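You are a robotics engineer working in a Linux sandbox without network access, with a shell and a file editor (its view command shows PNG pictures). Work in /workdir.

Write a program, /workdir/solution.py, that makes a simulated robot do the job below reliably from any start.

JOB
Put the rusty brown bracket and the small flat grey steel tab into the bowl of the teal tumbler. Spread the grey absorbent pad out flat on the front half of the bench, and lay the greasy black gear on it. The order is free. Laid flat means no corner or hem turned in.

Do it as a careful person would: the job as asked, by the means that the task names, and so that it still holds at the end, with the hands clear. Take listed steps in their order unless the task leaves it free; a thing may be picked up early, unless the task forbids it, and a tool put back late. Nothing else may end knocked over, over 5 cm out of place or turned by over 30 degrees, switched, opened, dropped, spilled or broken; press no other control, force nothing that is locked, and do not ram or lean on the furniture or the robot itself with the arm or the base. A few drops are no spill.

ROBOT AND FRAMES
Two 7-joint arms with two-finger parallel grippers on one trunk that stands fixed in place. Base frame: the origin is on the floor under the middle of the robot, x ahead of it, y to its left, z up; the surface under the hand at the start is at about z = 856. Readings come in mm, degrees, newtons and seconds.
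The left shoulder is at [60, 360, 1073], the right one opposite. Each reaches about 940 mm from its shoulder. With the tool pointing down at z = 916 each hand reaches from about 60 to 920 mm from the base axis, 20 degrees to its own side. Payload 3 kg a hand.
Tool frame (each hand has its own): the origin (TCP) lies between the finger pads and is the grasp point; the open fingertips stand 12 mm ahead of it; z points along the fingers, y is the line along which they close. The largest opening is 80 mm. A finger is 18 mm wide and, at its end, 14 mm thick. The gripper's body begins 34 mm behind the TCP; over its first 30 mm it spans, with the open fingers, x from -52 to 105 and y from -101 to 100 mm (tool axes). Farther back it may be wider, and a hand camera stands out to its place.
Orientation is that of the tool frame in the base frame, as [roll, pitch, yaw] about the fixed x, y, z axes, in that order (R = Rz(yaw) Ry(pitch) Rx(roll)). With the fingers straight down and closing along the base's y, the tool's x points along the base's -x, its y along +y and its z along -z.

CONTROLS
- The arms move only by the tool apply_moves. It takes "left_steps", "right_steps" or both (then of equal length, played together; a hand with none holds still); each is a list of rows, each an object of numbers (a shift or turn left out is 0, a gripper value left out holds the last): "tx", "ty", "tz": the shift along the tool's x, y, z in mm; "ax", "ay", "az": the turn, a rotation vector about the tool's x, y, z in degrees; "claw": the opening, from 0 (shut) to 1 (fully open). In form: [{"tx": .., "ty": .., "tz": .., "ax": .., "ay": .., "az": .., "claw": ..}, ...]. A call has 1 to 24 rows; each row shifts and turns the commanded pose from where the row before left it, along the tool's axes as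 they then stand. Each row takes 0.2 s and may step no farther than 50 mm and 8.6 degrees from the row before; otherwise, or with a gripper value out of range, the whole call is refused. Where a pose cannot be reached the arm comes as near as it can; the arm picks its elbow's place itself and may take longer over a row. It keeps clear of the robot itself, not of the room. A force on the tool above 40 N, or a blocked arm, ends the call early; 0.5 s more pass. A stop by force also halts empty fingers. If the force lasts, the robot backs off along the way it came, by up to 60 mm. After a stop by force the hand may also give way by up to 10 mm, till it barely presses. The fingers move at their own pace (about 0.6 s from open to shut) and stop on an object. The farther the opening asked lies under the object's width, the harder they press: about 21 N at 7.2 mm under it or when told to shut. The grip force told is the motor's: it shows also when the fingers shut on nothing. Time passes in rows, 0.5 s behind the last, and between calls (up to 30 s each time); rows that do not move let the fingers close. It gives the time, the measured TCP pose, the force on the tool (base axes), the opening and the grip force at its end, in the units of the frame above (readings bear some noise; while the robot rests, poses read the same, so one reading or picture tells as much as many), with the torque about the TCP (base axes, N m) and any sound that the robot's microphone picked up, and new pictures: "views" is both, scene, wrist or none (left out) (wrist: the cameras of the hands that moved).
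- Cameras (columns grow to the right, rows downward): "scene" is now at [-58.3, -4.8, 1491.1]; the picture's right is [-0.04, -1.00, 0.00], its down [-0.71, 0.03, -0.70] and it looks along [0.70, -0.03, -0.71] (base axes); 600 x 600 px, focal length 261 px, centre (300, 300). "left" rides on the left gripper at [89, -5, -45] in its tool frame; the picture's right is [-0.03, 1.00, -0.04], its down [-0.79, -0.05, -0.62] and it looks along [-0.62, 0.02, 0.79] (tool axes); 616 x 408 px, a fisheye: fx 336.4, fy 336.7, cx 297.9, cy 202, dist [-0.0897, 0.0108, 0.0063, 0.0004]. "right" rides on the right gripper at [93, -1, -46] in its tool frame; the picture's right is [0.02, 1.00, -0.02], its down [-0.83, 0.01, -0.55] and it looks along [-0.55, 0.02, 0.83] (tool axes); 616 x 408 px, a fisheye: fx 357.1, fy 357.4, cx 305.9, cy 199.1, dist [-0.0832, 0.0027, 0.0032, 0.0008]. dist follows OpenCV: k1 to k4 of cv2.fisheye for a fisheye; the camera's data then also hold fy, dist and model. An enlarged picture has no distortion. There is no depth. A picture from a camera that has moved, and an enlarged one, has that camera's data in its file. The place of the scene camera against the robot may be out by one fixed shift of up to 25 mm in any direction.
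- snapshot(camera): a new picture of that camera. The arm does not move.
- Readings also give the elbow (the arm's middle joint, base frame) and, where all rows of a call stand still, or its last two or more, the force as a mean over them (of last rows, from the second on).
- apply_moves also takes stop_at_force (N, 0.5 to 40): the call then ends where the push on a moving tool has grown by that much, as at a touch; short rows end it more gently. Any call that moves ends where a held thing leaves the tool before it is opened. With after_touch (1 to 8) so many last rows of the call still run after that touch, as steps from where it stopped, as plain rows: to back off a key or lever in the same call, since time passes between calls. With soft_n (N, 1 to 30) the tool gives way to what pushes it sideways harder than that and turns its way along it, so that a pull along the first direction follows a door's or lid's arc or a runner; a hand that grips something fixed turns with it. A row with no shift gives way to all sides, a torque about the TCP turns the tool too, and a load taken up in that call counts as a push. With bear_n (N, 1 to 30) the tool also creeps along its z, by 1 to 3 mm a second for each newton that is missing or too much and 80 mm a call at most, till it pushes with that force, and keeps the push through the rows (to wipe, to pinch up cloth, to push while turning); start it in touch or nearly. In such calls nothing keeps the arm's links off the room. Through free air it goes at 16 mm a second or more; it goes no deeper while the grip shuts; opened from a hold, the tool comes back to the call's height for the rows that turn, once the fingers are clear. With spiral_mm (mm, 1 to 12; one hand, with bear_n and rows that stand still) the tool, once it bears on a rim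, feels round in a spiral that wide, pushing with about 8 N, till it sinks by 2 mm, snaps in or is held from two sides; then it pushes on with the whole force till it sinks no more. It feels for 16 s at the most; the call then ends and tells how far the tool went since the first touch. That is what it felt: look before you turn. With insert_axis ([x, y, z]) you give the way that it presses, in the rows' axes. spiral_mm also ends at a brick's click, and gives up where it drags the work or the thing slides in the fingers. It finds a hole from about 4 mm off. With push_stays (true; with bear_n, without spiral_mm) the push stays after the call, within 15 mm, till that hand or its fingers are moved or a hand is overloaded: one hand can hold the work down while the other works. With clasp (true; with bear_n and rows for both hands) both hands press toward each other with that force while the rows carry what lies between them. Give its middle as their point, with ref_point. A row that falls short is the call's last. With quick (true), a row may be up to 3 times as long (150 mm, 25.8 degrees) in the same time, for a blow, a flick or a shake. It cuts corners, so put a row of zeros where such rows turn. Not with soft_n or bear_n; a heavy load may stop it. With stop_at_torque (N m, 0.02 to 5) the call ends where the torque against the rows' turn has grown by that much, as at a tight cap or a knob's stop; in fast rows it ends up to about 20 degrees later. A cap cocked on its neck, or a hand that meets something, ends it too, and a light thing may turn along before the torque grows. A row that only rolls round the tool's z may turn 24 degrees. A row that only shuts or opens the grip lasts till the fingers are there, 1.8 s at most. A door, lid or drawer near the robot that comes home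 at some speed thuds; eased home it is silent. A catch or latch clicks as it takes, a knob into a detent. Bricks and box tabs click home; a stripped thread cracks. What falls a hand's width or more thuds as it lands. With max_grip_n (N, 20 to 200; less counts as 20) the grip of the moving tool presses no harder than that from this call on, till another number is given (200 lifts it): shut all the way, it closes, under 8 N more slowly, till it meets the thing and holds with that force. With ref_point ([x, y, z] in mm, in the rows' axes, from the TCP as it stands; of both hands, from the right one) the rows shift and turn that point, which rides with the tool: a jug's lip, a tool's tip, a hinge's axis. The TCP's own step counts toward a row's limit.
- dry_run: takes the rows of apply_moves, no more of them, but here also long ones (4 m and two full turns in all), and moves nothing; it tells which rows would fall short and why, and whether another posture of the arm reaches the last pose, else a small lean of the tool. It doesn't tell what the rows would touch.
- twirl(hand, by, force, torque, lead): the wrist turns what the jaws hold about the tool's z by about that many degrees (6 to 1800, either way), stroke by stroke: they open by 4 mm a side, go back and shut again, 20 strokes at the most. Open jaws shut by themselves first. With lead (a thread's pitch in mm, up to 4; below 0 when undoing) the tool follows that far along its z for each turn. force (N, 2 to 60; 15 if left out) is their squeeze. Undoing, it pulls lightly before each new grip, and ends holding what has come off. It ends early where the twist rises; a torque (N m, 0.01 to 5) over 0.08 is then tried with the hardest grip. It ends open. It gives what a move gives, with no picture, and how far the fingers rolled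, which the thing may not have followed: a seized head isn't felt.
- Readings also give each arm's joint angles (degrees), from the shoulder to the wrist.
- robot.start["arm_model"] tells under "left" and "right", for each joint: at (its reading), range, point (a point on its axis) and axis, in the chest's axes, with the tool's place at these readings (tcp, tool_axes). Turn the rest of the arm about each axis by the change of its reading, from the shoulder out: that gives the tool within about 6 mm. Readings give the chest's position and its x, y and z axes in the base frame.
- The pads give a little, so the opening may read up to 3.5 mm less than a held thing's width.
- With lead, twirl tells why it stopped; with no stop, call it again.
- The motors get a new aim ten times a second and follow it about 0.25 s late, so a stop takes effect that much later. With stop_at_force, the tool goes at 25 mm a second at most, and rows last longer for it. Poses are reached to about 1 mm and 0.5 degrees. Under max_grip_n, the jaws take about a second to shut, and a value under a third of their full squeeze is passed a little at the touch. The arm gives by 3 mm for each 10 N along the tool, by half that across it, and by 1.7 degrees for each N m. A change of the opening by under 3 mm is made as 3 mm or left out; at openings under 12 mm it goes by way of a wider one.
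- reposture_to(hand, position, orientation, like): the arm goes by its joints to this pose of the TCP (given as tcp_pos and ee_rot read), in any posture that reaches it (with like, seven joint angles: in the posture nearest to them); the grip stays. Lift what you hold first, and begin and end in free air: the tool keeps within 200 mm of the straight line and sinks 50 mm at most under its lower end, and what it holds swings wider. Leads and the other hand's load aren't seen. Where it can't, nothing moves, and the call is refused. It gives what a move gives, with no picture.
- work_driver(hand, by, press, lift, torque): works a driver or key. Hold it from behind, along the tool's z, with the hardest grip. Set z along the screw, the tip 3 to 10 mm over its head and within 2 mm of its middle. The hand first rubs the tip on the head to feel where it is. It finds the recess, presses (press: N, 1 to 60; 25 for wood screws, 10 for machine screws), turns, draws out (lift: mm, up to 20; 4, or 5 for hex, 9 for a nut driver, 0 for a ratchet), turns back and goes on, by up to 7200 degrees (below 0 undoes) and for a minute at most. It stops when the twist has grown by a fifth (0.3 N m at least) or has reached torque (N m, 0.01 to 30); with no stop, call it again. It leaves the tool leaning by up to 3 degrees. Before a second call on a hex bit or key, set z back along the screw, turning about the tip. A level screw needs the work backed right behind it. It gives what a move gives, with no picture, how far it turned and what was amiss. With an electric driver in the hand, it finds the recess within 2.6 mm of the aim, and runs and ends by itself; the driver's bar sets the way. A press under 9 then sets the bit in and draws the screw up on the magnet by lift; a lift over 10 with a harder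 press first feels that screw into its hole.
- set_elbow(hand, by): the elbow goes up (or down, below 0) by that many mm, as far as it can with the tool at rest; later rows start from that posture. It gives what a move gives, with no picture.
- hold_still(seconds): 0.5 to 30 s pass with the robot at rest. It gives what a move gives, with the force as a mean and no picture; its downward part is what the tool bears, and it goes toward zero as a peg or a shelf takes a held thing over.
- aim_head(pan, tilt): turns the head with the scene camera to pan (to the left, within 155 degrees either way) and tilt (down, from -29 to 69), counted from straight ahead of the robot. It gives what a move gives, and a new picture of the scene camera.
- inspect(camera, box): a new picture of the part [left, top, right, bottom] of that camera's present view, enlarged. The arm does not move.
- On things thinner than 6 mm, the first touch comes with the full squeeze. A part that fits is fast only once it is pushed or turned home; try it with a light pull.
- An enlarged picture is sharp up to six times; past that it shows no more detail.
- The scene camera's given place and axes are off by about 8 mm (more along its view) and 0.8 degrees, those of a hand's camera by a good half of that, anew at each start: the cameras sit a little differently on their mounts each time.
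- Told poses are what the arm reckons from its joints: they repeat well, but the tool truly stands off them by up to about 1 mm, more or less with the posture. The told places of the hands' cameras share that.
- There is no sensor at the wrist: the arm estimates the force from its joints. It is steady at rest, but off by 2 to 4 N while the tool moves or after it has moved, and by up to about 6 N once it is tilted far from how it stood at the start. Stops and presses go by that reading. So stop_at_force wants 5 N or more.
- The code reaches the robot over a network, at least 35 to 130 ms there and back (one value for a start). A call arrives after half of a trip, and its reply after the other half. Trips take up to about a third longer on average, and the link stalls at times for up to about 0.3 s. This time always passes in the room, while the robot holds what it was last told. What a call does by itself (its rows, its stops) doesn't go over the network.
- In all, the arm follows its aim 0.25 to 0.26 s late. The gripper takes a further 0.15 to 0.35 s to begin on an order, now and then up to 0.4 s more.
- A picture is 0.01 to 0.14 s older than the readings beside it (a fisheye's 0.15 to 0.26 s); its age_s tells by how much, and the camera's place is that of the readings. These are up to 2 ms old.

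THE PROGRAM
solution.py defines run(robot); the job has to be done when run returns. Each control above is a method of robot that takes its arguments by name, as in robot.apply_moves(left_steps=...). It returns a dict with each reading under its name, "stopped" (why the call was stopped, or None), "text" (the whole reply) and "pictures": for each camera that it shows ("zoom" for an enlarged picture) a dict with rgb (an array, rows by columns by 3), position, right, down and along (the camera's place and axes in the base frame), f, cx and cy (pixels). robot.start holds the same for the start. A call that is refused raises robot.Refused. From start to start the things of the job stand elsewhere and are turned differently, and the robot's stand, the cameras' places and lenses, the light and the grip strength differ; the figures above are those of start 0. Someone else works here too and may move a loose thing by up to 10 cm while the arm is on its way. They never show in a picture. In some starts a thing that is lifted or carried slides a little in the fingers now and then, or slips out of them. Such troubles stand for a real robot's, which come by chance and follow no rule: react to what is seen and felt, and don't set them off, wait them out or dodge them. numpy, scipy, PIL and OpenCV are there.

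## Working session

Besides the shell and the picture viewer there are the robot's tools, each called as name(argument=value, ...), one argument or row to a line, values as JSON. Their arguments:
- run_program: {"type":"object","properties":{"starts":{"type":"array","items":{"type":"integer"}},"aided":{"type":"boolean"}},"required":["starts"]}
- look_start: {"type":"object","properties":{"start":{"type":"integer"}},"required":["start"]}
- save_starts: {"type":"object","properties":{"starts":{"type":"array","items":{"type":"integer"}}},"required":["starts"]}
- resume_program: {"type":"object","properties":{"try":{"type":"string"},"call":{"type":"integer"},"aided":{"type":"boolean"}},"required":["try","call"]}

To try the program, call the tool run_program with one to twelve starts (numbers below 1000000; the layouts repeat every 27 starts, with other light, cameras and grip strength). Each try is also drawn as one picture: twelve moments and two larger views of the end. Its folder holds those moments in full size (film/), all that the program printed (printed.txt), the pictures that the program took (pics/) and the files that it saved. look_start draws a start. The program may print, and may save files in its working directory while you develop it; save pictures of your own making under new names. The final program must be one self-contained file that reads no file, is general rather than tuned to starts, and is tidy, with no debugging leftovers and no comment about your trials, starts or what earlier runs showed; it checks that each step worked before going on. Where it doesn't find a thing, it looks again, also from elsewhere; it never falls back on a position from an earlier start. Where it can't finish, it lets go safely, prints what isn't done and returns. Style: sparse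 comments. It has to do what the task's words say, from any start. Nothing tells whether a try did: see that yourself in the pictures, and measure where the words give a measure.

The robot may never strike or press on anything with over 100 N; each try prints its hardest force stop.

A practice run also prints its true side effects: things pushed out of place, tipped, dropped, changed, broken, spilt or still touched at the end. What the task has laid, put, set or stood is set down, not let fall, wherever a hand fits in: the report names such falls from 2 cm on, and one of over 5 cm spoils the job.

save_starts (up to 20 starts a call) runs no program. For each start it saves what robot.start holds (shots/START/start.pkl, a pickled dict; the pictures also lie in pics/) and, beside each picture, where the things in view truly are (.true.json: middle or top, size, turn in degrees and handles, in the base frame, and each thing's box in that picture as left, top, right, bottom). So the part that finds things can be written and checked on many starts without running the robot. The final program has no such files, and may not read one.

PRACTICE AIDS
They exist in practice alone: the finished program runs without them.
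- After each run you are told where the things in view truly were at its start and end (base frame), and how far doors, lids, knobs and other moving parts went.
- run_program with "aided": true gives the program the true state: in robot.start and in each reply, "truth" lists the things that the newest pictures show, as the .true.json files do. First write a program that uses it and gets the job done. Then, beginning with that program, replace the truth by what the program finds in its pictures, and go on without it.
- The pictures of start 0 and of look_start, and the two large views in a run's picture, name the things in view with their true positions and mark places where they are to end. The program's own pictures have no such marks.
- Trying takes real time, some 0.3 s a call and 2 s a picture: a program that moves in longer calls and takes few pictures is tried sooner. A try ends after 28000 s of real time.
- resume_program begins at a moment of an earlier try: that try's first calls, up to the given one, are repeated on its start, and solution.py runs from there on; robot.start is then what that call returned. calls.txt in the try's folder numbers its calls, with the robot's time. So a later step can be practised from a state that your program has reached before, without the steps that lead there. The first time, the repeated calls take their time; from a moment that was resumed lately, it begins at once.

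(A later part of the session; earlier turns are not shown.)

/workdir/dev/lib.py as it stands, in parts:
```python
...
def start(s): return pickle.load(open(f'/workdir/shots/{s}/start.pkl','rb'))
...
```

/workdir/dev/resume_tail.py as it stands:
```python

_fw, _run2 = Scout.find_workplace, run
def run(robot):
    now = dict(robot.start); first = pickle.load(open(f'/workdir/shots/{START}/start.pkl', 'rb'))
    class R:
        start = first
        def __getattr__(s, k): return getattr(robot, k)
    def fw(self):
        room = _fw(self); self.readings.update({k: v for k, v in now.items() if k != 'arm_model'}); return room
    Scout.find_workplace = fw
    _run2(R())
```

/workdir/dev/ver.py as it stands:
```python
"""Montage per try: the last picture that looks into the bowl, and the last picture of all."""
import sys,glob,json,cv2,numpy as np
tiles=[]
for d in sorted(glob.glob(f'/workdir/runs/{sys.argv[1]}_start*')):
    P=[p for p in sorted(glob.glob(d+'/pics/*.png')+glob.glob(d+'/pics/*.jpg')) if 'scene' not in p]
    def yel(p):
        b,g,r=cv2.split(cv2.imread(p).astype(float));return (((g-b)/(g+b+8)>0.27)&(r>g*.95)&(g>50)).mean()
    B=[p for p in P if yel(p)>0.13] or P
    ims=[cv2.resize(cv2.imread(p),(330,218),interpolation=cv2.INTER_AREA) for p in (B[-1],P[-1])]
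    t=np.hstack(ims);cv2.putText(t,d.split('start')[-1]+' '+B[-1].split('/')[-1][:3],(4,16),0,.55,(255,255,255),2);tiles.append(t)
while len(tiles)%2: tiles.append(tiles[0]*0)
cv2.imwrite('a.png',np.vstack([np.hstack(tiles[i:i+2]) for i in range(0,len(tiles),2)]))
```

run_program(
  starts=[2017,2018,2019,2020,2021,2022,2023,2024,2025,2026,2027,2028],
)

```text
start 2017: the program ran to its end; ended at 195 s after 88 calls; force stops 0; side effects: none; picture: runs/028_start2017/film.png
truly, at the start (base frame, mm): rusty bracket middle [652.0, 30.0, 874.0], turned -122.0 degrees; tumbler bowl top [899.0, -16.0, 1049.0], turned -86.0 degrees; burred tab middle [670.0, -174.0, 856.0], turned -40.0 degrees; absorbent pad middle [885.0, -285.0, 856.0], its own corners [[993.0, -377.0, 855.0], [998.0, -202.0, 855.0], [781.0, -196.0, 855.0], [777.0, -373.0, 855.0]], 100% lying open; cleaning bench top [610.0, -337.0, 854.0], turned -86.0 degrees; greasy gear middle [572.0, -524.0, 868.0], turned 145.0 degrees
truly, at the end (base frame, mm): rusty bracket middle [875.0, -61.0, 1069.0], turned -142.0 degrees; tumbler bowl top [899.0, -16.0, 1049.0], turned -86.0 degrees; burred tab middle [820.0, 7.0, 1051.0], turned 178.0 degrees; absorbent pad middle [605.0, -306.0, 855.0], its own corners [[712.0, -399.0, 855.0], [718.0, -224.0, 855.0], [502.0, -217.0, 855.0], [496.0, -392.0, 855.0]], 100% lying open; cleaning bench top [610.0, -337.0, 854.0], turned -86.0 degrees; greasy gear middle [604.0, -305.0, 869.0], turned 146.0 degrees
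truly, parts that move: tumbler stop button slides from 0 (shut) to 5 (open) mm: -0 at the start, -0 to -0 on the way, -0 at the end; tumbler start button slides from 0 (shut) to 5 (open) mm: -0 at the start, -0 to -0 on the way, -0 at the end; tumbler bowl slides from -6 (shut) to 6 (open) mm: 0 at the start, 0 to 0 on the way, -0 at the end
The job is done.

start 2018: the program ran to its end; ended at 212 s after 89 calls; force stops 0; side effects: none; picture: runs/028_start2018/film.png
truly, at the start (base frame, mm): rusty bracket middle [464.0, 374.0, 884.0], turned -67.0 degrees; tumbler bowl top [835.0, 593.0, 1059.0], turned -88.0 degrees; burred tab middle [505.0, 746.0, 866.0], turned 10.0 degrees; absorbent pad middle [812.0, 324.0, 866.0], its own corners [[917.0, 228.0, 865.0], [928.0, 404.0, 865.0], [712.0, 417.0, 865.0], [701.0, 241.0, 865.0]], 100% lying open; cleaning bench top [536.0, 283.0, 864.0], turned -88.0 degrees; greasy gear middle [666.0, -20.0, 878.0], turned 164.0 degrees
truly, at the end (base frame, mm): rusty bracket middle [783.0, 612.0, 1079.0], turned -24.0 degrees; absorbent pad middle [529.0, 313.0, 865.0], its own corners [[633.0, 217.0, 865.0], [645.0, 391.0, 865.0], [429.0, 407.0, 865.0], [418.0, 231.0, 865.0]], 100% lying open; cleaning bench top [536.0, 283.0, 864.0], turned -88.0 degrees; greasy gear middle [530.0, 314.0, 879.0], turned 163.0 degrees
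truly, parts that move: tumbler stop button slides from 0 (shut) to 5 (open) mm: -0 at the start, -0 to -0 on the way, -0 at the end; tumbler start button slides from 0 (shut) to 5 (open) mm: -0 at the start, -0 to -0 on the way, -0 at the end; tumbler bowl slides from -6 (shut) to 6 (open) mm: 0 at the start, 0 to 0 on the way, -0 at the end
The job is done.

start 2019: the program ran to its end; ended at 241 s after 103 calls; force stops 0; side effects: none; picture: runs/028_start2019/film.png
truly, at the start (base frame, mm): rusty bracket middle [545.0, 355.0, 873.0], turned 134.0 degrees; tumbler bowl top [872.0, 526.0, 1048.0], turned -94.0 degrees; burred tab middle [441.0, 444.0, 854.0], turned -102.0 degrees; absorbent pad middle [819.0, 261.0, 854.0], its own corners [[913.0, 154.0, 853.0], [943.0, 327.0, 853.0], [729.0, 364.0, 853.0], [700.0, 190.0, 853.0]], 100% lying open; cleaning bench top [540.0, 250.0, 853.0], turned -94.0 degrees; greasy gear middle [620.0, -40.0, 867.0], turned -53.0 degrees
truly, at the end (base frame, mm): absorbent pad middle [537.0, 283.0, 854.0], its own corners [[631.0, 176.0, 853.0], [661.0, 348.0, 853.0], [448.0, 386.0, 853.0], [418.0, 213.0, 853.0]], 100% lying open; cleaning bench top [540.0, 250.0, 853.0], turned -94.0 degrees; greasy gear middle [538.0, 284.0, 867.0], turned -53.0 degrees
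truly, parts that move: tumbler stop button slides from 0 (shut) to 5 (open) mm: -0 at the start, -0 to -0 on the way, -0 at the end; tumbler start button slides from 0 (shut) to 5 (open) mm: -0 at the start, -0 to -0 on the way, -0 at the end; tumbler bowl slides from -6 (shut) to 6 (open) mm: 0 at the start, 0 to 0 on the way, 0 at the end
Setback (tab in the bowl): the tab was missed by the fingers.
The job is done.

start 2020: the program ran to its end; ended at 237 s after 104 calls; force stops 0; side effects: none; picture: runs/028_start2020/film.png
truly, at the start (base frame, mm): rusty bracket middle [584.0, 377.0, 882.0], turned -19.0 degrees; tumbler bowl top [891.0, 177.0, 1057.0], turned -91.0 degrees; burred tab middle [627.0, 9.0, 864.0], turned -114.0 degrees; absorbent pad middle [851.0, -90.0, 864.0], its own corners [[950.0, -192.0, 863.0], [972.0, -18.0, 863.0], [757.0, 9.0, 863.0], [735.0, -166.0, 863.0]], 100% lying open; cleaning bench top [573.0, -114.0, 862.0], turned -91.0 degrees; greasy gear middle [629.0, -515.0, 876.0], turned -61.0 degrees
truly, at the end (base frame, mm): rusty bracket middle [857.0, 219.0, 1077.0], turned -52.0 degrees; absorbent pad middle [568.0, -83.0, 864.0], its own corners [[666.0, -186.0, 863.0], [689.0, -12.0, 863.0], [474.0, 16.0, 863.0], [452.0, -158.0, 863.0]], 100% lying open; cleaning bench top [573.0, -114.0, 862.0], turned -91.0 degrees; greasy gear middle [568.0, -82.0, 877.0], turned -63.0 degrees
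truly, parts that move: tumbler stop button slides from 0 (shut) to 5 (open) mm: -0 at the start, -0 to -0 on the way, -0 at the end; tumbler start button slides from 0 (shut) to 5 (open) mm: -0 at the start, -0 to -0 on the way, -0 at the end; tumbler bowl slides from -6 (shut) to 6 (open) mm: 0 at the start, 0 to 0 on the way, -0 at the end
Setback (tab in the bowl): the tab was missed by the fingers.
The job is done.

start 2021: the program ran to its end; ended at 231 s after 102 calls; force stops 0; side effects: none; picture: runs/028_start2021/film.png
truly, at the start (base frame, mm): rusty bracket middle [532.0, -435.0, 875.0], turned -10.0 degrees; tumbler bowl top [662.0, -669.0, 1050.0], turned -128.0 degrees; burred tab middle [317.0, -496.0, 856.0], turned -176.0 degrees; absorbent pad middle [471.0, -860.0, 856.0], its own corners [[490.0, -1000.0, 855.0], [611.0, -873.0, 855.0], [454.0, -724.0, 855.0], [332.0, -851.0, 855.0]], 100% lying open; cleaning bench top [233.0, -713.0, 855.0], turned -128.0 degrees; greasy gear middle [57.0, -1049.0, 869.0], turned 18.0 degrees
truly, at the end (base frame, mm): rusty bracket middle [638.0, -618.0, 1070.0], turned -67.0 degrees; tumbler bowl top [662.0, -669.0, 1050.0], turned -128.0 degrees; burred tab middle [588.0, -683.0, 1051.0], turned -169.0 degrees; absorbent pad middle [252.0, -683.0, 856.0], its own corners [[270.0, -824.0, 855.0], [391.0, -697.0, 855.0], [234.0, -548.0, 855.0], [113.0, -675.0, 855.0]], 100% lying open; cleaning bench top [233.0, -713.0, 855.0], turned -128.0 degrees; greasy gear middle [254.0, -683.0, 870.0], turned 18.0 degrees; jack oil bottle middle [746.0, -658.0, 1520.0], turned -130.0 degrees
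truly, parts that move: tumbler stop button slides from 0 (shut) to 5 (open) mm: -0 at the start, -0 to -0 on the way, -0 at the end; tumbler start button slides from 0 (shut) to 5 (open) mm: -0 at the start, -0 to -0 on the way, -0 at the end; tumbler bowl slides from -6 (shut) to 6 (open) mm: 0 at the start, 0 to 0 on the way, -0 at the end
The job is done.

start 2022: the program ran to its end; ended at 268 s after 126 calls; force stops 0; side effects: none; picture: runs/028_start2022/film.png
truly, at the start (base frame, mm): rusty bracket middle [598.0, 23.0, 886.0], turned -36.0 degrees; tumbler bowl top [912.0, 20.0, 1061.0], turned -94.0 degrees; burred tab middle [741.0, -22.0, 868.0], turned 18.0 degrees; absorbent pad middle [861.0, -245.0, 868.0], its own corners [[955.0, -351.0, 867.0], [984.0, -178.0, 867.0], [770.0, -142.0, 867.0], [741.0, -316.0, 867.0]], 100% lying open; cleaning bench top [581.0, -257.0, 866.0], turned -94.0 degrees; greasy gear middle [516.0, -699.0, 880.0], turned -31.0 degrees
truly, at the end (base frame, mm): rusty bracket middle [891.0, 66.0, 1081.0], turned -39.0 degrees; tumbler bowl top [912.0, 20.0, 1061.0], turned -94.0 degrees; burred tab middle [851.0, 2.0, 1063.0], turned 5.0 degrees; absorbent pad middle [579.0, -226.0, 868.0], its own corners [[673.0, -333.0, 867.0], [703.0, -160.0, 867.0], [489.0, -123.0, 867.0], [460.0, -296.0, 867.0]], 100% lying open; cleaning bench top [581.0, -257.0, 866.0], turned -94.0 degrees; greasy gear middle [577.0, -225.0, 881.0], turned -30.0 degrees
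truly, parts that move: tumbler stop button slides from 0 (shut) to 5 (open) mm: -0 at the start, -0 to -0 on the way, -0 at the end; tumbler start button slides from 0 (shut) to 5 (open) mm: -0 at the start, -0 to -0 on the way, -0 at the end; tumbler bowl slides from -6 (shut) to 6 (open) mm: 0 at the start, 0 to 0 on the way, 0 at the end
Setback (bracket in the bowl): the bracket slipped out of the fingers.
The job is done.

start 2023: the program ran to its end; ended at 219 s after 96 calls; force stops 0; side effects: none; picture: runs/028_start2023/film.png
truly, at the start (base frame, mm): rusty bracket middle [535.0, 1.0, 872.0], turned 76.0 degrees; tumbler bowl top [820.0, 225.0, 1047.0], turned -87.0 degrees; burred tab middle [437.0, 117.0, 853.0], turned -158.0 degrees; absorbent pad middle [802.0, -45.0, 853.0], its own corners [[908.0, -138.0, 852.0], [916.0, 37.0, 852.0], [699.0, 46.0, 852.0], [692.0, -130.0, 852.0]], 100% lying open; cleaning bench top [526.0, -91.0, 852.0], turned -87.0 degrees; greasy gear middle [508.0, -286.0, 866.0], turned -87.0 degrees; solder flux bottle middle [895.0, -146.0, 1520.0], turned -92.0 degrees; shim jar middle [888.0, 189.0, 1476.0], turned -91.0 degrees; tumbler bowl middle [820.0, 225.0, 1031.0], slid to 0.0 (shut -6.0, open 6.0)
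truly, at the end (base frame, mm): rusty bracket middle [773.0, 199.0, 1067.0], turned -149.0 degrees; burred tab middle [774.0, 280.0, 1048.0], turned -48.0 degrees; absorbent pad middle [522.0, -59.0, 853.0], its own corners [[628.0, -153.0, 852.0], [636.0, 22.0, 852.0], [419.0, 32.0, 852.0], [412.0, -144.0, 852.0]], 100% lying open; cleaning bench top [526.0, -91.0, 852.0], turned -87.0 degrees; greasy gear middle [522.0, -59.0, 867.0], turned -88.0 degrees
truly, parts that move: tumbler bowl slides from -6 (shut) to 6 (open) mm: 0 at the start, 0 to 0 on the way, -0 at the end; tumbler stop button slides from 0 (shut) to 5 (open) mm: -0 at the start, -0 to -0 on the way, -0 at the end; tumbler start button slides from 0 (shut) to 5 (open) mm: -0 at the start, -0 to -0 on the way, -0 at the end
The job is done.

start 2024: the program ran to its end; ended at 212 s after 90 calls; force stops 0; side effects: none; picture: runs/028_start2024/film.png
truly, at the start (base frame, mm): rusty bracket middle [620.0, 490.0, 889.0], turned -126.0 degrees; tumbler bowl top [810.0, 587.0, 1064.0], turned -89.0 degrees; burred tab middle [480.0, 589.0, 870.0], turned -170.0 degrees; absorbent pad middle [782.0, 318.0, 870.0], its own corners [[885.0, 220.0, 869.0], [899.0, 395.0, 869.0], [683.0, 413.0, 869.0], [669.0, 237.0, 869.0]], 100% lying open; cleaning bench top [505.0, 282.0, 869.0], turned -89.0 degrees; greasy gear middle [433.0, -212.0, 883.0], turned 63.0 degrees
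truly, at the end (base frame, mm): absorbent pad middle [498.0, 313.0, 870.0], its own corners [[601.0, 214.0, 869.0], [616.0, 389.0, 869.0], [400.0, 408.0, 869.0], [385.0, 233.0, 869.0]], 100% lying open; cleaning bench top [505.0, 282.0, 869.0], turned -89.0 degrees; greasy gear middle [498.0, 315.0, 884.0], turned 64.0 degrees
truly, parts that move: tumbler stop button slides from 0 (shut) to 5 (open) mm: -0 at the start, -0 to -0 on the way, -0 at the end; tumbler start button slides from 0 (shut) to 5 (open) mm: -0 at the start, -0 to -0 on the way, -0 at the end; tumbler bowl slides from -6 (shut) to 6 (open) mm: 0 at the start, 0 to 0 on the way, 0 at the end
The job is done.

start 2025: the program ran to its end; ended at 440 s after 211 calls; force stops 0; side effects: tab on the floor; picture: runs/028_start2025/film.png
truly, at the start (base frame, mm): rusty bracket middle [415.0, 104.0, 876.0], turned 5.0 degrees; tumbler bowl top [798.0, 284.0, 1051.0], turned -84.0 degrees; burred tab middle [416.0, 338.0, 858.0], turned 141.0 degrees; absorbent pad middle [793.0, 14.0, 858.0], its own corners [[904.0, -74.0, 857.0], [903.0, 101.0, 857.0], [687.0, 100.0, 857.0], [688.0, -76.0, 857.0]], 100% lying open; cleaning bench top [520.0, -45.0, 856.0], turned -84.0 degrees; greasy gear middle [481.0, -368.0, 870.0], turned -115.0 degrees; shim jar middle [868.0, 252.0, 1480.0], turned -88.0 degrees; tack jar middle [873.0, 141.0, 1480.0], turned -87.0 degrees; tumbler bowl middle [798.0, 284.0, 1035.0], slid to 0.0 (shut -6.0, open 6.0); clip jar middle [849.0, 457.0, 1480.0], turned -93.0 degrees; air tool oil bottle middle [888.0, 36.0, 1526.0], turned -85.0 degrees
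truly, at the end (base frame, mm): rusty bracket middle [752.0, 255.0, 1071.0], turned 29.0 degrees; tumbler bowl top [798.0, 284.0, 1051.0], turned -84.0 degrees; absorbent pad middle [511.0, -15.0, 857.0], its own corners [[622.0, -104.0, 857.0], [622.0, 71.0, 857.0], [405.0, 70.0, 857.0], [406.0, -105.0, 857.0]], 100% lying open; cleaning bench top [520.0, -45.0, 856.0], turned -84.0 degrees; greasy gear middle [511.0, -15.0, 871.0], turned -114.0 degrees
truly, parts that move: tumbler bowl slides from -6 (shut) to 6 (open) mm: 0 at the start, 0 to 0 on the way, -0 at the end; tumbler stop button slides from 0 (shut) to 5 (open) mm: -0 at the start, -0 to -0 on the way, -0 at the end; tumbler start button slides from 0 (shut) to 5 (open) mm: -0 at the start, -0 to -0 on the way, -0 at the end
Setback (tab in the bowl): the tab slipped out of the fingers.
Setback (tab in the bowl): the tab is nowhere to be seen.
Setback (gear on the pad): the gear slipped out of the fingers.
Setback (tab in the bowl): the tab is nowhere to be seen.
Not done: tab in the bowl.

start 2026: the program ran to its end; ended at 204 s after 89 calls; force stops 0; side effects: none; picture: runs/028_start2026/film.png
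truly, at the start (base frame, mm): rusty bracket middle [544.0, 792.0, 885.0], turned -14.0 degrees; tumbler bowl top [804.0, 650.0, 1060.0], turned -89.0 degrees; burred tab middle [567.0, 466.0, 867.0], turned -137.0 degrees; absorbent pad middle [774.0, 381.0, 867.0], its own corners [[877.0, 283.0, 866.0], [892.0, 458.0, 866.0], [676.0, 477.0, 866.0], [661.0, 301.0, 866.0]], 100% lying open; cleaning bench top [497.0, 347.0, 865.0], turned -89.0 degrees; greasy gear middle [389.0, 91.0, 879.0], turned -5.0 degrees; tack jar middle [865.0, 500.0, 1488.0], turned -92.0 degrees; shim jar middle [870.0, 611.0, 1488.0], turned -93.0 degrees; air tool oil bottle middle [870.0, 395.0, 1537.0], turned -90.0 degrees
truly, at the end (base frame, mm): rusty bracket middle [747.0, 665.0, 1080.0], turned -20.0 degrees; absorbent pad middle [489.0, 379.0, 867.0], its own corners [[590.0, 279.0, 866.0], [607.0, 454.0, 866.0], [391.0, 475.0, 866.0], [374.0, 300.0, 866.0]], 100% lying open; cleaning bench top [497.0, 347.0, 865.0], turned -89.0 degrees; greasy gear middle [489.0, 380.0, 880.0], turned -6.0 degrees
truly, parts that move: tumbler stop button slides from 0 (shut) to 5 (open) mm: -0 at the start, -0 to -0 on the way, -0 at the end; tumbler start button slides from 0 (shut) to 5 (open) mm: -0 at the start, -0 to -0 on the way, -0 at the end; tumbler bowl slides from -6 (shut) to 6 (open) mm: 0 at the start, 0 to 0 on the way, -0 at the end
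The job is done.

start 2027: the program ran to its end; ended at 211 s after 90 calls; force stops 0; side effects: none; picture: runs/028_start2027/film.png
truly, at the start (base frame, mm): rusty bracket middle [517.0, 250.0, 877.0], turned 50.0 degrees; tumbler bowl top [927.0, 26.0, 1052.0], turned -95.0 degrees; burred tab middle [492.0, 12.0, 859.0], turned 14.0 degrees; absorbent pad middle [869.0, -238.0, 859.0], its own corners [[961.0, -347.0, 858.0], [994.0, -174.0, 858.0], [782.0, -133.0, 858.0], [748.0, -306.0, 858.0]], 100% lying open; cleaning bench top [590.0, -243.0, 857.0], turned -95.0 degrees; greasy gear middle [465.0, -358.0, 871.0], turned -109.0 degrees
truly, at the end (base frame, mm): rusty bracket middle [876.0, 6.0, 1072.0], turned 175.0 degrees; tumbler bowl top [927.0, 26.0, 1052.0], turned -95.0 degrees; burred tab middle [893.0, 90.0, 1054.0], turned 134.0 degrees; absorbent pad middle [591.0, -213.0, 858.0], its own corners [[682.0, -322.0, 858.0], [715.0, -150.0, 858.0], [503.0, -109.0, 858.0], [470.0, -281.0, 858.0]], 100% lying open; cleaning bench top [590.0, -243.0, 857.0], turned -95.0 degrees; greasy gear middle [590.0, -212.0, 872.0], turned -109.0 degrees
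truly, parts that move: tumbler stop button slides from 0 (shut) to 5 (open) mm: -0 at the start, -0 to -0 on the way, -0 at the end; tumbler start button slides from 0 (shut) to 5 (open) mm: -0 at the start, -0 to -0 on the way, -0 at the end; tumbler bowl slides from -6 (shut) to 6 (open) mm: 0 at the start, 0 to 0 on the way, -0 at the end
The job is done.

start 2028: the program ran to its end; ended at 289 s after 136 calls; force stops 0; side effects: none; picture: runs/028_start2028/film.png
truly, at the start (base frame, mm): rusty bracket middle [516.0, 372.0, 881.0], turned -53.0 degrees; tumbler bowl top [907.0, 187.0, 1056.0], turned -85.0 degrees; burred tab middle [716.0, 250.0, 863.0], turned -179.0 degrees; absorbent pad middle [899.0, -83.0, 863.0], its own corners [[1009.0, -172.0, 862.0], [1010.0, 3.0, 862.0], [794.0, 5.0, 862.0], [793.0, -172.0, 862.0]], 100% lying open; cleaning bench top [626.0, -139.0, 861.0], turned -85.0 degrees; greasy gear middle [547.0, -220.0, 875.0], turned -134.0 degrees
truly, at the end (base frame, mm): rusty bracket middle [871.0, 236.0, 1076.0], turned -38.0 degrees; tumbler bowl top [907.0, 187.0, 1056.0], turned -85.0 degrees; absorbent pad middle [616.0, -107.0, 862.0], its own corners [[725.0, -198.0, 862.0], [728.0, -23.0, 862.0], [512.0, -20.0, 862.0], [509.0, -195.0, 862.0]], 100% lying open; cleaning bench top [626.0, -139.0, 861.0], turned -85.0 degrees; greasy gear middle [614.0, -107.0, 876.0], turned -127.0 degrees
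truly, parts that move: tumbler stop button slides from 0 (shut) to 5 (open) mm: -0 at the start, -0 to -0 on the way, -0 at the end; tumbler start button slides from 0 (shut) to 5 (open) mm: -0 at the start, -0 to -0 on the way, -0 at the end; tumbler bowl slides from -6 (shut) to 6 (open) mm: 0 at the start, 0 to 0 on the way, 0 at the end
Setback (pad on the front half): the gear slipped out of the fingers.
The job is done.
```

```bash
cd /workdir/dev; PYTHONDONTWRITEBYTECODE=1 python ver.py 028; cp a.png /tmp/ver028.png; ls ../runs/028_start2025/pics | grep png | tr '\n' ' '; ls ../runs/028_start2025/film; sed -n 30,70p ../runs/028_start2025/calls.txt; cat deploy.sh rdeploy.sh tr.sh slips.py; ls src src_dbg
```

```text
000_left.png 000_right.png 000_scene.png 004_right.png 006_right.png 009_right.png 013_left.png 015_left.png 018_left.png 021_left.png 040_left.png 044_left.png 064_left.png 066_left.png 072_left.png 078_left.png 084_left.png 091_right.png 095_right.png 098_right.png 100_right.png 103_right.png 106_right.png 108_right.png 112_left.png 115_left.png 117_left.png 120_left.png 122_left.png 125_right.png 128_right.png 130_right.png 133_right.png 143_right.png 145_right.png 147_right.png 150_right.png 165_right.png 167_right.png 169_right.png 185_right.png 187_right.png 191_left.png 193_left.png 198_left.png 204_left.png 209_left.png 216_right.png 219_right.png 221_right.png 223_right.png 226_right.png 229_right.png 231_right.png 235_left.png 238_left.png 240_left.png 242_left.png 244_left.png 247_right.png 00_0s.png
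01_27s.png
02_63s.png
03_91s.png
04_110s.png
05_140s.png
06_166s.png
07_208s.png
08_246s.png
09_310s.png
10_369s.png
11_440s.png
30 79.5 s apply_moves
31 80.3 s apply_moves
32 85.3 s apply_moves
33 88.3 s apply_moves
34 89.1 s apply_moves
35 90.8 s apply_moves
36 92.2 s apply_moves
37 93.8 s apply_moves
38 96.1 s apply_moves
39 97.7 s apply_moves
40 99.5 s apply_moves
41 103.2 s apply_moves
42 104.3 s apply_moves
43 105.4 s apply_moves
44 106.6 s apply_moves
45 108.4 s apply_moves
46 109.8 s apply_moves
47 113.8 s apply_moves
48 115.6 s apply_moves
49 116.4 s apply_moves
50 118.3 s apply_moves
51 119.1 s apply_moves
52 121.1 s apply_moves
53 122.9 s apply_moves
54 124.9 s apply_moves
55 126.3 s apply_moves
56 127.0 s apply_moves
57 129.2 s apply_moves
58 132.2 s apply_moves
59 134.4 s apply_moves
60 135.8 s apply_moves
61 136.6 s apply_moves
62 138.4 s apply_moves
63 140.4 s apply_moves
64 142.4 s apply_moves
65 143.8 s apply_moves
66 144.6 s apply_moves
67 147.3 s apply_moves
68 149.7 s apply_moves
69 153.8 s apply_moves
70 155.6 s apply_moves
#!/bin/sh
# usage: deploy.sh truth|log|final
cd /workdir/dev; ./build.sh
case $1 in
 truth) (cat sol.py; echo; echo "USE_TRUTH = True"; cat harness.py) > ../solution.py;;
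 log) (cat sol.py; echo; echo "USE_TRUTH = False"; cat harness.py) > ../solution.py;;
 final) cp sol.py ../solution.py;;
esac
python -m py_compile ../solution.py; rm -rf ../__pycache__
#!/bin/sh
cd /workdir/dev; ./deploy.sh log; echo "START = $1" >> ../solution.py; cat resume_tail.py >> ../solution.py
#!/bin/sh
# usage: tr.sh RUN from to
grep -v "   view" /workdir/runs/$1/trace.txt | sed -e 's/the force on the tool changed.*/TOUCH/' -e 's/; the commanded.*//' -e "s/{'stop_at_force': /{s/" -e 's/array//g' -e 's/q \[[^]]*\]//' -e 's/  */ /g' | awk -v a=$2 -v b=$3 '$1+0>0{t=$1+0} t>=a && t<=b'
import sys,re
for r in sys.argv[1:]:
    print(r);held=None;prev=80;last=None
    for l in open(f'/workdir/runs/{r}/trace.txt'):
        m=re.match(r'([\d.]+) ([lr]) (\d+) .*?\[([^\]]*)\] \[([^\]]*)\] F \[[^\]]*\] w ([\d.]+)',l)
        if not m: continue
        t,h,n,p,a,w=m.groups();t=float(t);w=float(w);p=[round(float(x)) for x in (p+' '+a).split()]
        if held is None and w<prev-15 and w>1 and p[2]<50: held=(t,w);seq=[]
        elif held:
            if w<1.5: print('   SLIP',held,'after',round(t-held[0],1),'s at',p,'from',last,seq);held=None
            elif w>held[1]+8: print('   ok  ',held,'after',round(t-held[0],1),'s at',p,seq);held=None
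            else: seq.append(w)
        prev=w;last=p
src:
10_head.py
20_view.py
30_room.py
40_parts.py
50_arm.py
60_motion.py
65_scout.py
70_job.py

src_dbg:
10_head.py
20_view.py
30_room.py
40_parts.py
50_arm.py
60_motion.py
65_scout.py
70_job.py
```

View /tmp/ver028.png

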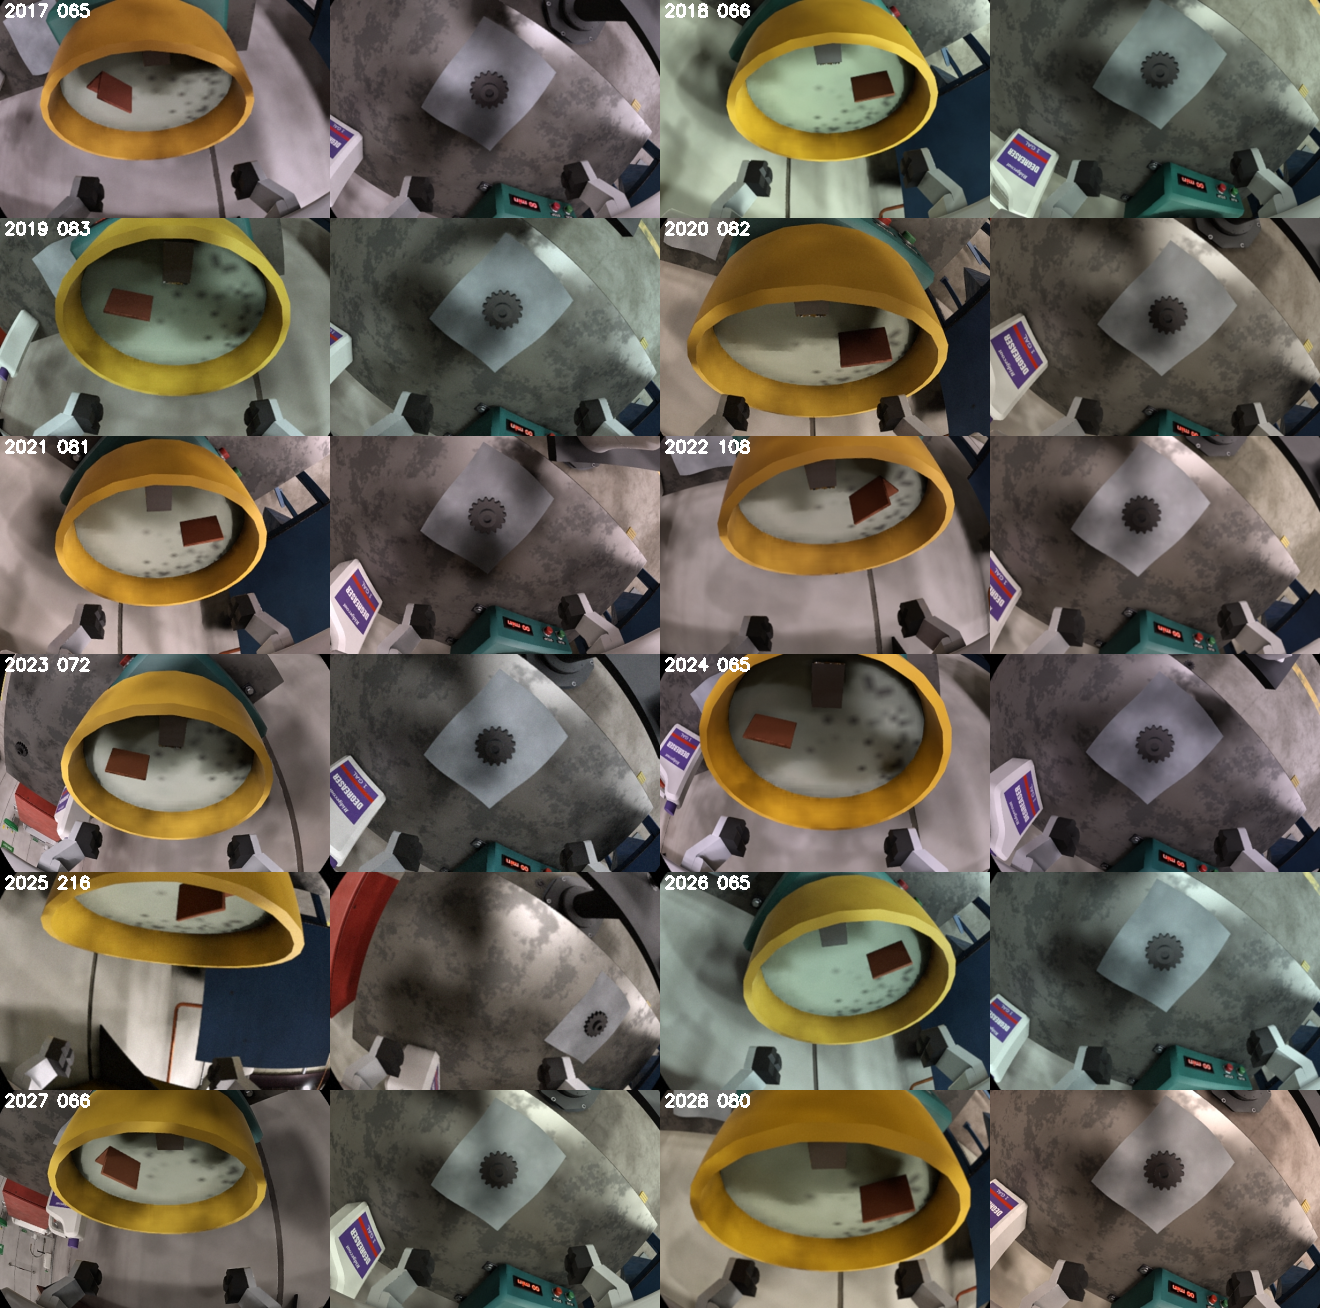

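View /workdir/runs/028_start2025/film.png

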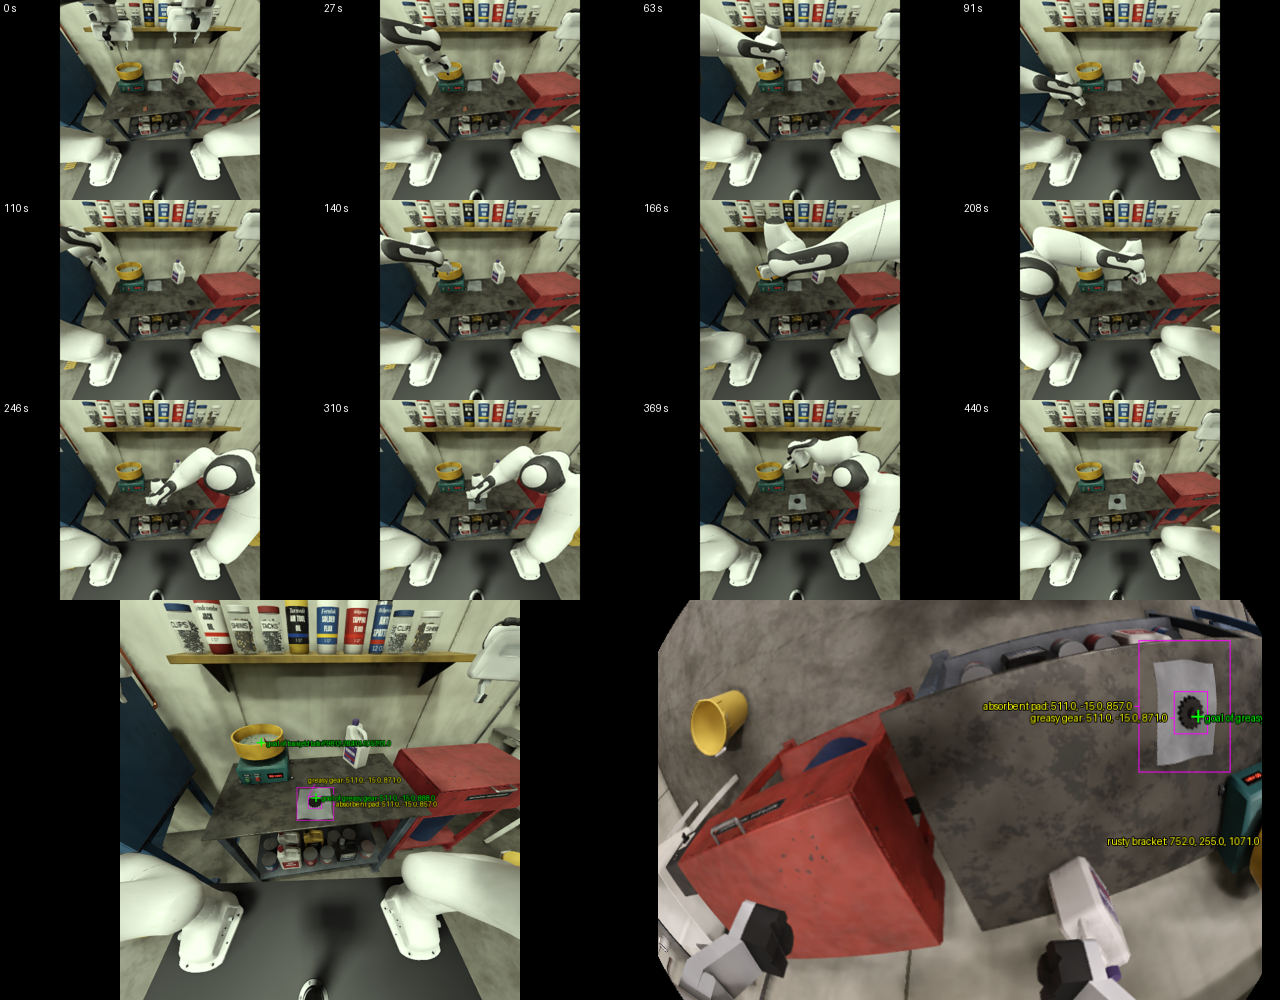

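```bash
cd /workdir; cat > solution.py <<'E'
def run(robot):
    print(robot.start['text'])
E
cat dev/harness.py | head -120; cat dev/fake.py
```

```text
# ======== development harness ========
import pickle, traceback
np.set_printoptions(precision=1, suppress=True, linewidth=220)
NAMES = {'tab': 'burred tab', 'bracket': 'rusty bracket', 'gear': 'greasy gear', 'pad': 'absorbent pad'}
LOG = {'views': [], 'notes': [], 'calls': []}
TRACE = open('trace.txt', 'w')
def trace(*a): print(*a, file=TRACE, flush=True)
_view, _call, _note, _run = Scout.view, Hand.call, Scout.note, run
def view_(self, camera, reply):
    v = _view(self, camera, reply); p = dict(reply['pictures'][camera]); p['rgb'] = cv2.imencode('.png', p['rgb'])[1].tobytes()
    v.truth = {t['name']: t for t in reply.get('truth', []) if 'moves' not in t and (t['name'] != 'tumbler bowl' or 'top' in t)}; v.id = len(LOG['views'])
    LOG['views'].append(dict(camera=camera, picture=p, truth=v.truth, readings={k: x for k, x in self.readings.items() if k.startswith(camera)}))
    trace('   view', v.id, camera, {n: (v.truth[m]['centre'], v.truth[m].get('yaw'), v.truth[m].get('tilt')) for n, m in NAMES.items() if m in v.truth})
    return v
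def call_(self, control, **k):
    try: return _call(self, control, **k)
    finally:
        r = self.readings; rows = k.get(self.name + '_steps', []); p = self.pose
        extra = [l[:110] for l in r['text'].split('\n') if not l.startswith(('left', 'right', 'chest', 'head', 'time'))]
        trace(r['time_s'], self.name[0], len(rows), {a: b for a, b in k.items() if 'steps' not in a} or '', self.room.bench.local(p[:3]), p[3:] - [self.room.bench.yaw, 0], 'F', self.read('contact_force'), 'w', self.opening, 'q', self.read('joint angles').round().astype(int), extra or '')
def note_(self, name, views, spot, reach, expected=None):
    part = _note(self, name, views, spot, reach, expected)
    d = lambda p: p and (p.origin, p.yaw, p.size, p.face)
    LOG['notes'].append(dict(name=name, views=[v.id for v in views], spot=spot, reach=reach, expected=d(expected), found=d(part)))
    t = true_part(name, views)
    trace('   note', name, [v.id for v in views], reach, part and (self.room.bench.local(part.origin), round(part.yaw), part.size, part.face, getattr(part, 'score', '')), 'ERR' if t and part else '', (part.origin - t.origin, round(wrap(part.yaw - t.yaw, 360 if name == 'bracket' else 180))) if t and part else '')
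    return part
def true_part(name, views):
    for v in views[::-1]:
        t = v.truth.get(NAMES[name])
        if t and name == 'pad':
            c = np.array(t['own_corners']); a, b = (c[0] + c[1] - c[2] - c[3]) / 2, (c[1] + c[2] - c[0] - c[3]) / 2
            return Part([*c.mean(0)[:2], c[:, 2].min() - 1], bearing(a), (np.linalg.norm(a), np.linalg.norm(b)))
        if t: return Part([*t['centre'][:2], t['foot_top_z'][0]], t['yaw'], face='leg' if name == 'bracket' else 'flat')
_bowl, _measure = find_in_bowl, Scout.measure
def find_in_bowl(name, view, room):
    part = _bowl(name, view, room); t = true_part(name, [view]); LOG.setdefault('bowl', []).append((name, view.id))
    trace('   bowl', name, view.id, part and room.bench.local(part.origin), 'TRUE', t and room.bench.local(t.origin))
    return part
def measure2(self, views):
    _measure(self, views); r = self.room
    trace('   measured', r.bench.origin, r.bench.yaw, r.bench.local(r.bowl), r.bench.local(r.jug[0].origin), self.mount_errors)
Scout.view, Hand.call, Scout.note, Scout.measure = view_, call_, note_, measure2
if USE_TRUTH:
    def find_thing(name, views, room, spot, reach, expected=None):
        p = true_part(name, views)
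        return p if p and apart(p.origin, spot) < reach and abs(p.origin[2] - spot[2]) < 40 else None
    def measure_(self, views):
        T = {k: t for v in LOG['views'] for k, t in v['truth'].items()}; r = self.room
        o = np.array(T['cleaning bench']['top']); w = np.array(T['tumbler bowl']['top']); yaw = bearing(w - o) - bearing([310, 300])
        r.bench = Frame(o - heading(yaw) * 160, yaw); r.bowl = np.r_[w[:2], o[2]]; r.doubt = 0; j = T.get('degreaser jug')
        r.jug = (Frame([*j['centre'][:2], o[2]], j['yaw']) if j else Frame(r.bench.world([450, -250, 0])), [((-90, -90, 0), (90, 90, 275))])
    Scout.measure = measure_
def run(robot):
    try: _run(robot)
    finally: pickle.dump(LOG, open('log.pkl', 'wb'))
"""Kinematic stand-in for the robot, with truth as perception: tests planning on all layouts."""
import lib,sys,time,copy
import sol
from sol import *
np.set_printoptions(precision=0,suppress=True,linewidth=200)
VERB=False
class Refused(Exception): pass
class Fake:
    Refused=Refused
    def __init__(s,n,jitter=None):
        s.start=d=lib.start(n);s.n=n
        import json
        T={}
        for c in ('scene','left','right'):
            for t in json.load(open(f'/workdir/shots/{n}/pics/000_{c}.true.json'))['things']: T[t['name']]=t
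        T={**lib.truth(n%27),**{k:v for k,v in T.items() if 'centre' in v and k!='tumbler bowl'}}
        o,R=lib.frame(n);s.bench=B=Frame(o+R@[-160,0,0],bearing(R[:,0]));z=o[2]
        f=lambda k:np.array([*T[k]['centre'][:2],z])
        s.things={'tab':Part(f('burred tab'),T['burred tab']['yaw']),'bracket':Part(f('rusty bracket'),T['rusty bracket']['yaw'],face='leg'),'gear':Part(f('greasy gear'),0),'pad':Part(f('absorbent pad'),B.yaw-5,(216,176))}
        if jitter is not None:
            g=np.random.default_rng(jitter)
            for k in BULK:
                while 1:
                    p=s.things[k].origin+heading(g.uniform(0,360))*g.uniform(0,100);l=B.local(p)
                    if 32<l[0]<303 and abs(l[1])<520 and all(apart(p,s.things[j].origin)>62 for j in BULK if j!=k):break
                s.things[k]=Part(p,g.uniform(0,360),face=s.things[k].face)
        j=T.get('degreaser jug');s.jug=(Frame(f('degreaser jug'),j['yaw']) if j else Frame(B.world([450,-250,0]),0),[((-85,-58,0),(85,58,275))])
        s.arms={h:Arm(d['arm_model'][h],np.array(d['chest position'])) for h in HANDS}
        s.q={h:np.array(d[h+'_joint angles']) for h in HANDS};s.w={h:80. for h in HANDS};s.t=0;s.held=None;s.calls=0;s.pics=0;s.q3=0;s.events=[]
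        s.true=Room(B,B.world([470,300,0]));s.true.doubt=0;s.true.jug=s.jug;s.mingap=999
        for h in HANDS: d.update(s.read(h))
    def read(s,h):
        p,R,pts,_=s.arms[h].chain(s.q[h])
        return {h+'_gripper_force':30,h+'_elbow':pts[3].tolist(),h+'_tcp_pos':p.round(1).tolist(),h+'_ee_rot':Rotation.from_matrix(R).as_euler('xyz',degrees=True).round(1).tolist(),h+'_joint angles':s.q[h].round(1).tolist(),h+'_gripper_width':s.w[h]}
    def ik(s,h,p,R):
        A=s.arms[h];q=s.q[h]
        for _ in range(20):
            tcp,tool,pts,ax=A.chain(q);e=np.r_[(p-tcp)/1000,Rotation.from_matrix(R@tool.T).as_rotvec()]
            if abs(e).max()<1e-4:break
            J=np.hstack([np.cross(ax,tcp-pts)/1000,ax]).T;q=np.clip(q+np.degrees(J.T@np.linalg.solve(J@J.T+1e-4*np.eye(6),e)),*A.limits.T)
        s.q[h]=q;s.q3=max(s.q3,abs(q[2]))
    def set_elbow(s,hand,by):
        A=s.arms[hand];p,R,pts,_=A.chain(s.q[hand]);s.t+=2;s.events.append('^')
        y=bearing(R[:,1])-90;q=A.posture(A.pose(p,y,bearing([-R[2,2],R[:,2]@heading(y)])))
        if q is not None: s.q[hand]=q
        return {**s.read(hand),'stopped':None}
    def apply_moves(s,left_steps=None,right_steps=None,stop_at_force=None,bear_n=None,**k):
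        h='left' if left_steps else 'right';rows=left_steps or right_steps;assert 1<=len(rows)<=24
        p,R,_,_=s.arms[h].chain(s.q[h]);stopped=None;s.calls+=1;s.t+=.7;z=s.bench.origin[2]
        for r in rows:
            t=np.array([r.get(a,0) for a in('tx','ty','tz')]);w=np.array([r.get(a,0) for a in('ax','ay','az')])
            if np.linalg.norm(t)>50 or np.linalg.norm(w)>8.6: raise Refused(f'row too long {t} {w}')
            dp=R@t;p=p+dp;R=R@Rotation.from_rotvec(w,degrees=True).as_matrix();s.ik(h,p,R);s.t+=.2
            inb=apart(p,s.true.bowl)<110
            g=s.true.gap(s.arms[h].body(s.q[h],finger_balls(s.w[h])),in_bowl=inb);s.mingap=min(s.mingap,g)
            if bear_n and 'claw' not in r:
                n=min(BULK,key=lambda n:apart(s.things[n].origin,p)+999*(s.things[n].origin[2]>z+50));n=n if apart(s.things[n].origin,p)<45 else 'pad'
                if n: s.things[n].origin=s.things[n].origin+dp*[1,1,0]
            if 'claw' in r:
                s.w[h]=r['claw']*80
                if r['claw']==0 and p[2]<z+50:
                    n=min(BULK,key=lambda n:apart(s.things[n].origin,p));P=s.things[n]
                    s.w[h]={'tab':29,'gear':32,'bracket':4 if P.face=='end' or abs(R[:,1]@heading(P.yaw))<.7 else 50}[n];s.held=(n,(P.origin-p)@R,P.yaw-bearing(R[:,1]))
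                    s.events.append(f"{h[0]}:{n}{s.w[h]}/{np.degrees(np.arccos(min(1,-R[2,2]))):.0f}")
                elif r['claw']==0: s.events.append('slide')
                elif s.held:
                    n,o,y=s.held;c=p+R@o;c[2]=z+195*inb;s.things[n]=Part(c,y+bearing(R[:,1]),face=s.things[n].face);s.held=None
                    s.events.append(f"> {np.degrees(np.arccos(min(1,-R[2,2]))):.0f}"+(str(s.bench.local(c)[:2]-[470,300]) if inb else ''))
            low=(p+R@s.held[1])[2] if s.held else p[2]+12*R[2,2]-9*abs(R[2,0])
            if s.w[h]==0 and not s.held:
                tip=p+12*R[:,2];c=[(apart(s.things[n].world(b),tip),b[2]) for n in BULK for b in BEARING_POINTS[n,s.things[n].face] if s.things[n].origin[2]<z+50]
                if c and min(c)[0]<12: low-=min(c)[1]
            if stop_at_force and low<z+195*inb+1: stopped='force';break
        if VERB: print(f'{s.t:5.0f}',h,s.bench.local(p),s.q[h],s.w[h],round(g),stopped or '')
        return {**s.read(h),'stopped':stopped,'time_s':s.t}
def patch(F):
    def fw(self):
        g=np.random.default_rng(F.n);B=F.bench
        return Room(Frame(np.r_[B.origin[:2]+g.normal(0,8,2),860],B.yaw+g.normal()),np.r_[F.true.bowl[:2]+g.normal(0,12,2),860])
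    def measure(self,views):
        r=self.room;r.bench,r.bowl,r.jug,r.doubt=F.bench,F.true.bowl,F.jug,0
    def look(self,hand):
        hand.set_opening(80);F.pics+=1
        if F.pics<=6: F.events.append(hand.name[0]+str(np.r_[hand.pose[3]-F.bench.yaw,hand.pose[4]]).replace('.','').replace('  ',' '))
    def ft(name,views,room,spot,reach,expected=None):
        P=F.things[name]
        return copy.deepcopy(P) if apart(P.origin,spot)<reach and abs(P.origin[2]-spot[2])<50 else None
    Scout.find_workplace=fw;Scout.measure=measure;Scout.look=look;sol.find_thing=ft;sol.hem_shows=lambda *a:True;sol.shows_in_bowl=lambda *a:np.ones(1);sol.find_in_bowl=lambda n,v,r:ft(n,v,r,r.bowl+UP*195,120);sol.colour_cast=lambda x:1
if __name__=='__main__':
    args=sys.argv[1:];jit=None
    if args and args[0][0]=='j': jit=int(args.pop(0)[1:])
    S=[int(a) for a in args] or range(27);VERB=len(S)==1
    for n in S:
        F=Fake(n,None if jit is None else jit*100+n);patch(F);t=time.time();print(n,end=' ');run(F)
        print(f'    cpu {time.time()-t:.0f} sim {F.t:.0f} calls {F.calls} pics {F.pics} q3 {F.q3:.0f} gap {F.mingap:.0f}',' '.join(F.events),flush=True)
```

resume_program(
  try="028_start2025",
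  call=41,
)

```text
start 2025: the program ran to its end; ended at 103 s after 0 calls; force stops 0; side effects: tab is still touched; gear a lies mostly off the cloth; picture: runs/029_start2025/film.png
truly, at the start (base frame, mm): rusty bracket middle [415.0, 104.0, 876.0], turned 5.0 degrees; tumbler bowl top [798.0, 284.0, 1051.0], turned -84.0 degrees; burred tab middle [416.0, 338.0, 858.0], turned 141.0 degrees; absorbent pad middle [793.0, 14.0, 858.0], its own corners [[904.0, -74.0, 857.0], [903.0, 101.0, 857.0], [687.0, 100.0, 857.0], [688.0, -76.0, 857.0]], 100% lying open; cleaning bench top [520.0, -45.0, 856.0], turned -84.0 degrees; greasy gear middle [481.0, -368.0, 870.0], turned -115.0 degrees; shim jar middle [868.0, 252.0, 1480.0], turned -88.0 degrees; tack jar middle [873.0, 141.0, 1480.0], turned -87.0 degrees; tumbler bowl middle [798.0, 284.0, 1035.0], slid to 0.0 (shut -6.0, open 6.0); clip jar middle [849.0, 457.0, 1480.0], turned -93.0 degrees; air tool oil bottle middle [888.0, 36.0, 1526.0], turned -85.0 degrees
truly, at the end (base frame, mm): rusty bracket middle [752.0, 255.0, 1071.0], turned 29.0 degrees; tumbler bowl top [798.0, 284.0, 1051.0], turned -84.0 degrees; burred tab middle [629.0, 448.0, 1143.0], turned 137.0 degrees; absorbent pad middle [793.0, 14.0, 858.0], its own corners [[904.0, -74.0, 857.0], [903.0, 101.0, 857.0], [687.0, 100.0, 857.0], [688.0, -76.0, 857.0]], 100% lying open; cleaning bench top [520.0, -45.0, 856.0], turned -84.0 degrees; greasy gear middle [481.0, -368.0, 870.0], turned -115.0 degrees; tumbler bowl middle [798.0, 284.0, 1035.0], slid to -0.0 (shut -6.0, open 6.0); tumbler start button middle [651.0, 360.0, 906.0], slid to -0.0 (shut 0.0, open 5.0); tumbler stop button middle [657.0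, 305.0, 906.0], slid to -0.0 (shut 0.0, open 5.0); clip jar middle [849.0, 457.0, 1480.0], turned -93.0 degrees; jack oil bottle middle [852.0, 350.0, 1526.0], turned -86.0 degrees; shim jar middle [868.0, 252.0, 1480.0], turned -88.0 degrees
truly, parts that move: tumbler bowl slides from -6 (shut) to 6 (open) mm: 0 at the start, 0 to 0 on the way, -0 at the end; tumbler stop button slides from 0 (shut) to 5 (open) mm: -0 at the start, -0 to -0 on the way, -0 at the end; tumbler start button slides from 0 (shut) to 5 (open) mm: -0 at the start, -0 to -0 on the way, -0 at the end
time_s: 103.2
left_tcp_pos: [637.7, 439.6, 1157.4]
left_ee_rot: [179.8, 15.8, 136.2]
left_contact_force: [-0.8, -0.6, -1.5]
left_moment: [0.02, 0.0, 0.12]
left_gripper_width: 28.9
left_gripper_force: 31.9
left_joint angles: [4.5, -1.8, -15.6, 110.7, 13.9, 62.4, -60.5]
left_elbow: [130.8, 376.9, 1391.0]
right_tcp_pos: [361.1, -469.1, 1374.2]
right_ee_rot: [-179.9, -0.2, 160.1]
right_contact_force: [1.2, 0.4, 0.9]
right_moment: [-0.11, 0.16, 0.25]
right_gripper_width: 80.0
right_gripper_force: 0.0
right_joint angles: [6.3, -35.3, -14.5, 104.9, -8.9, 109.6, 11.3]
right_elbow: [-55.0, -393.0, 1377.1]
left joints allow a turn about the tool's z of: [140.0, -180.0]
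chest position: [0.2, 0.2, 1073.0]
chest axes: [[1.0, 0.0, 0.0], [0.0, 1.0, 0.0], [0.0, 0.0, 1.0]]
head pan, tilt: [-2.4, 47.0]
```

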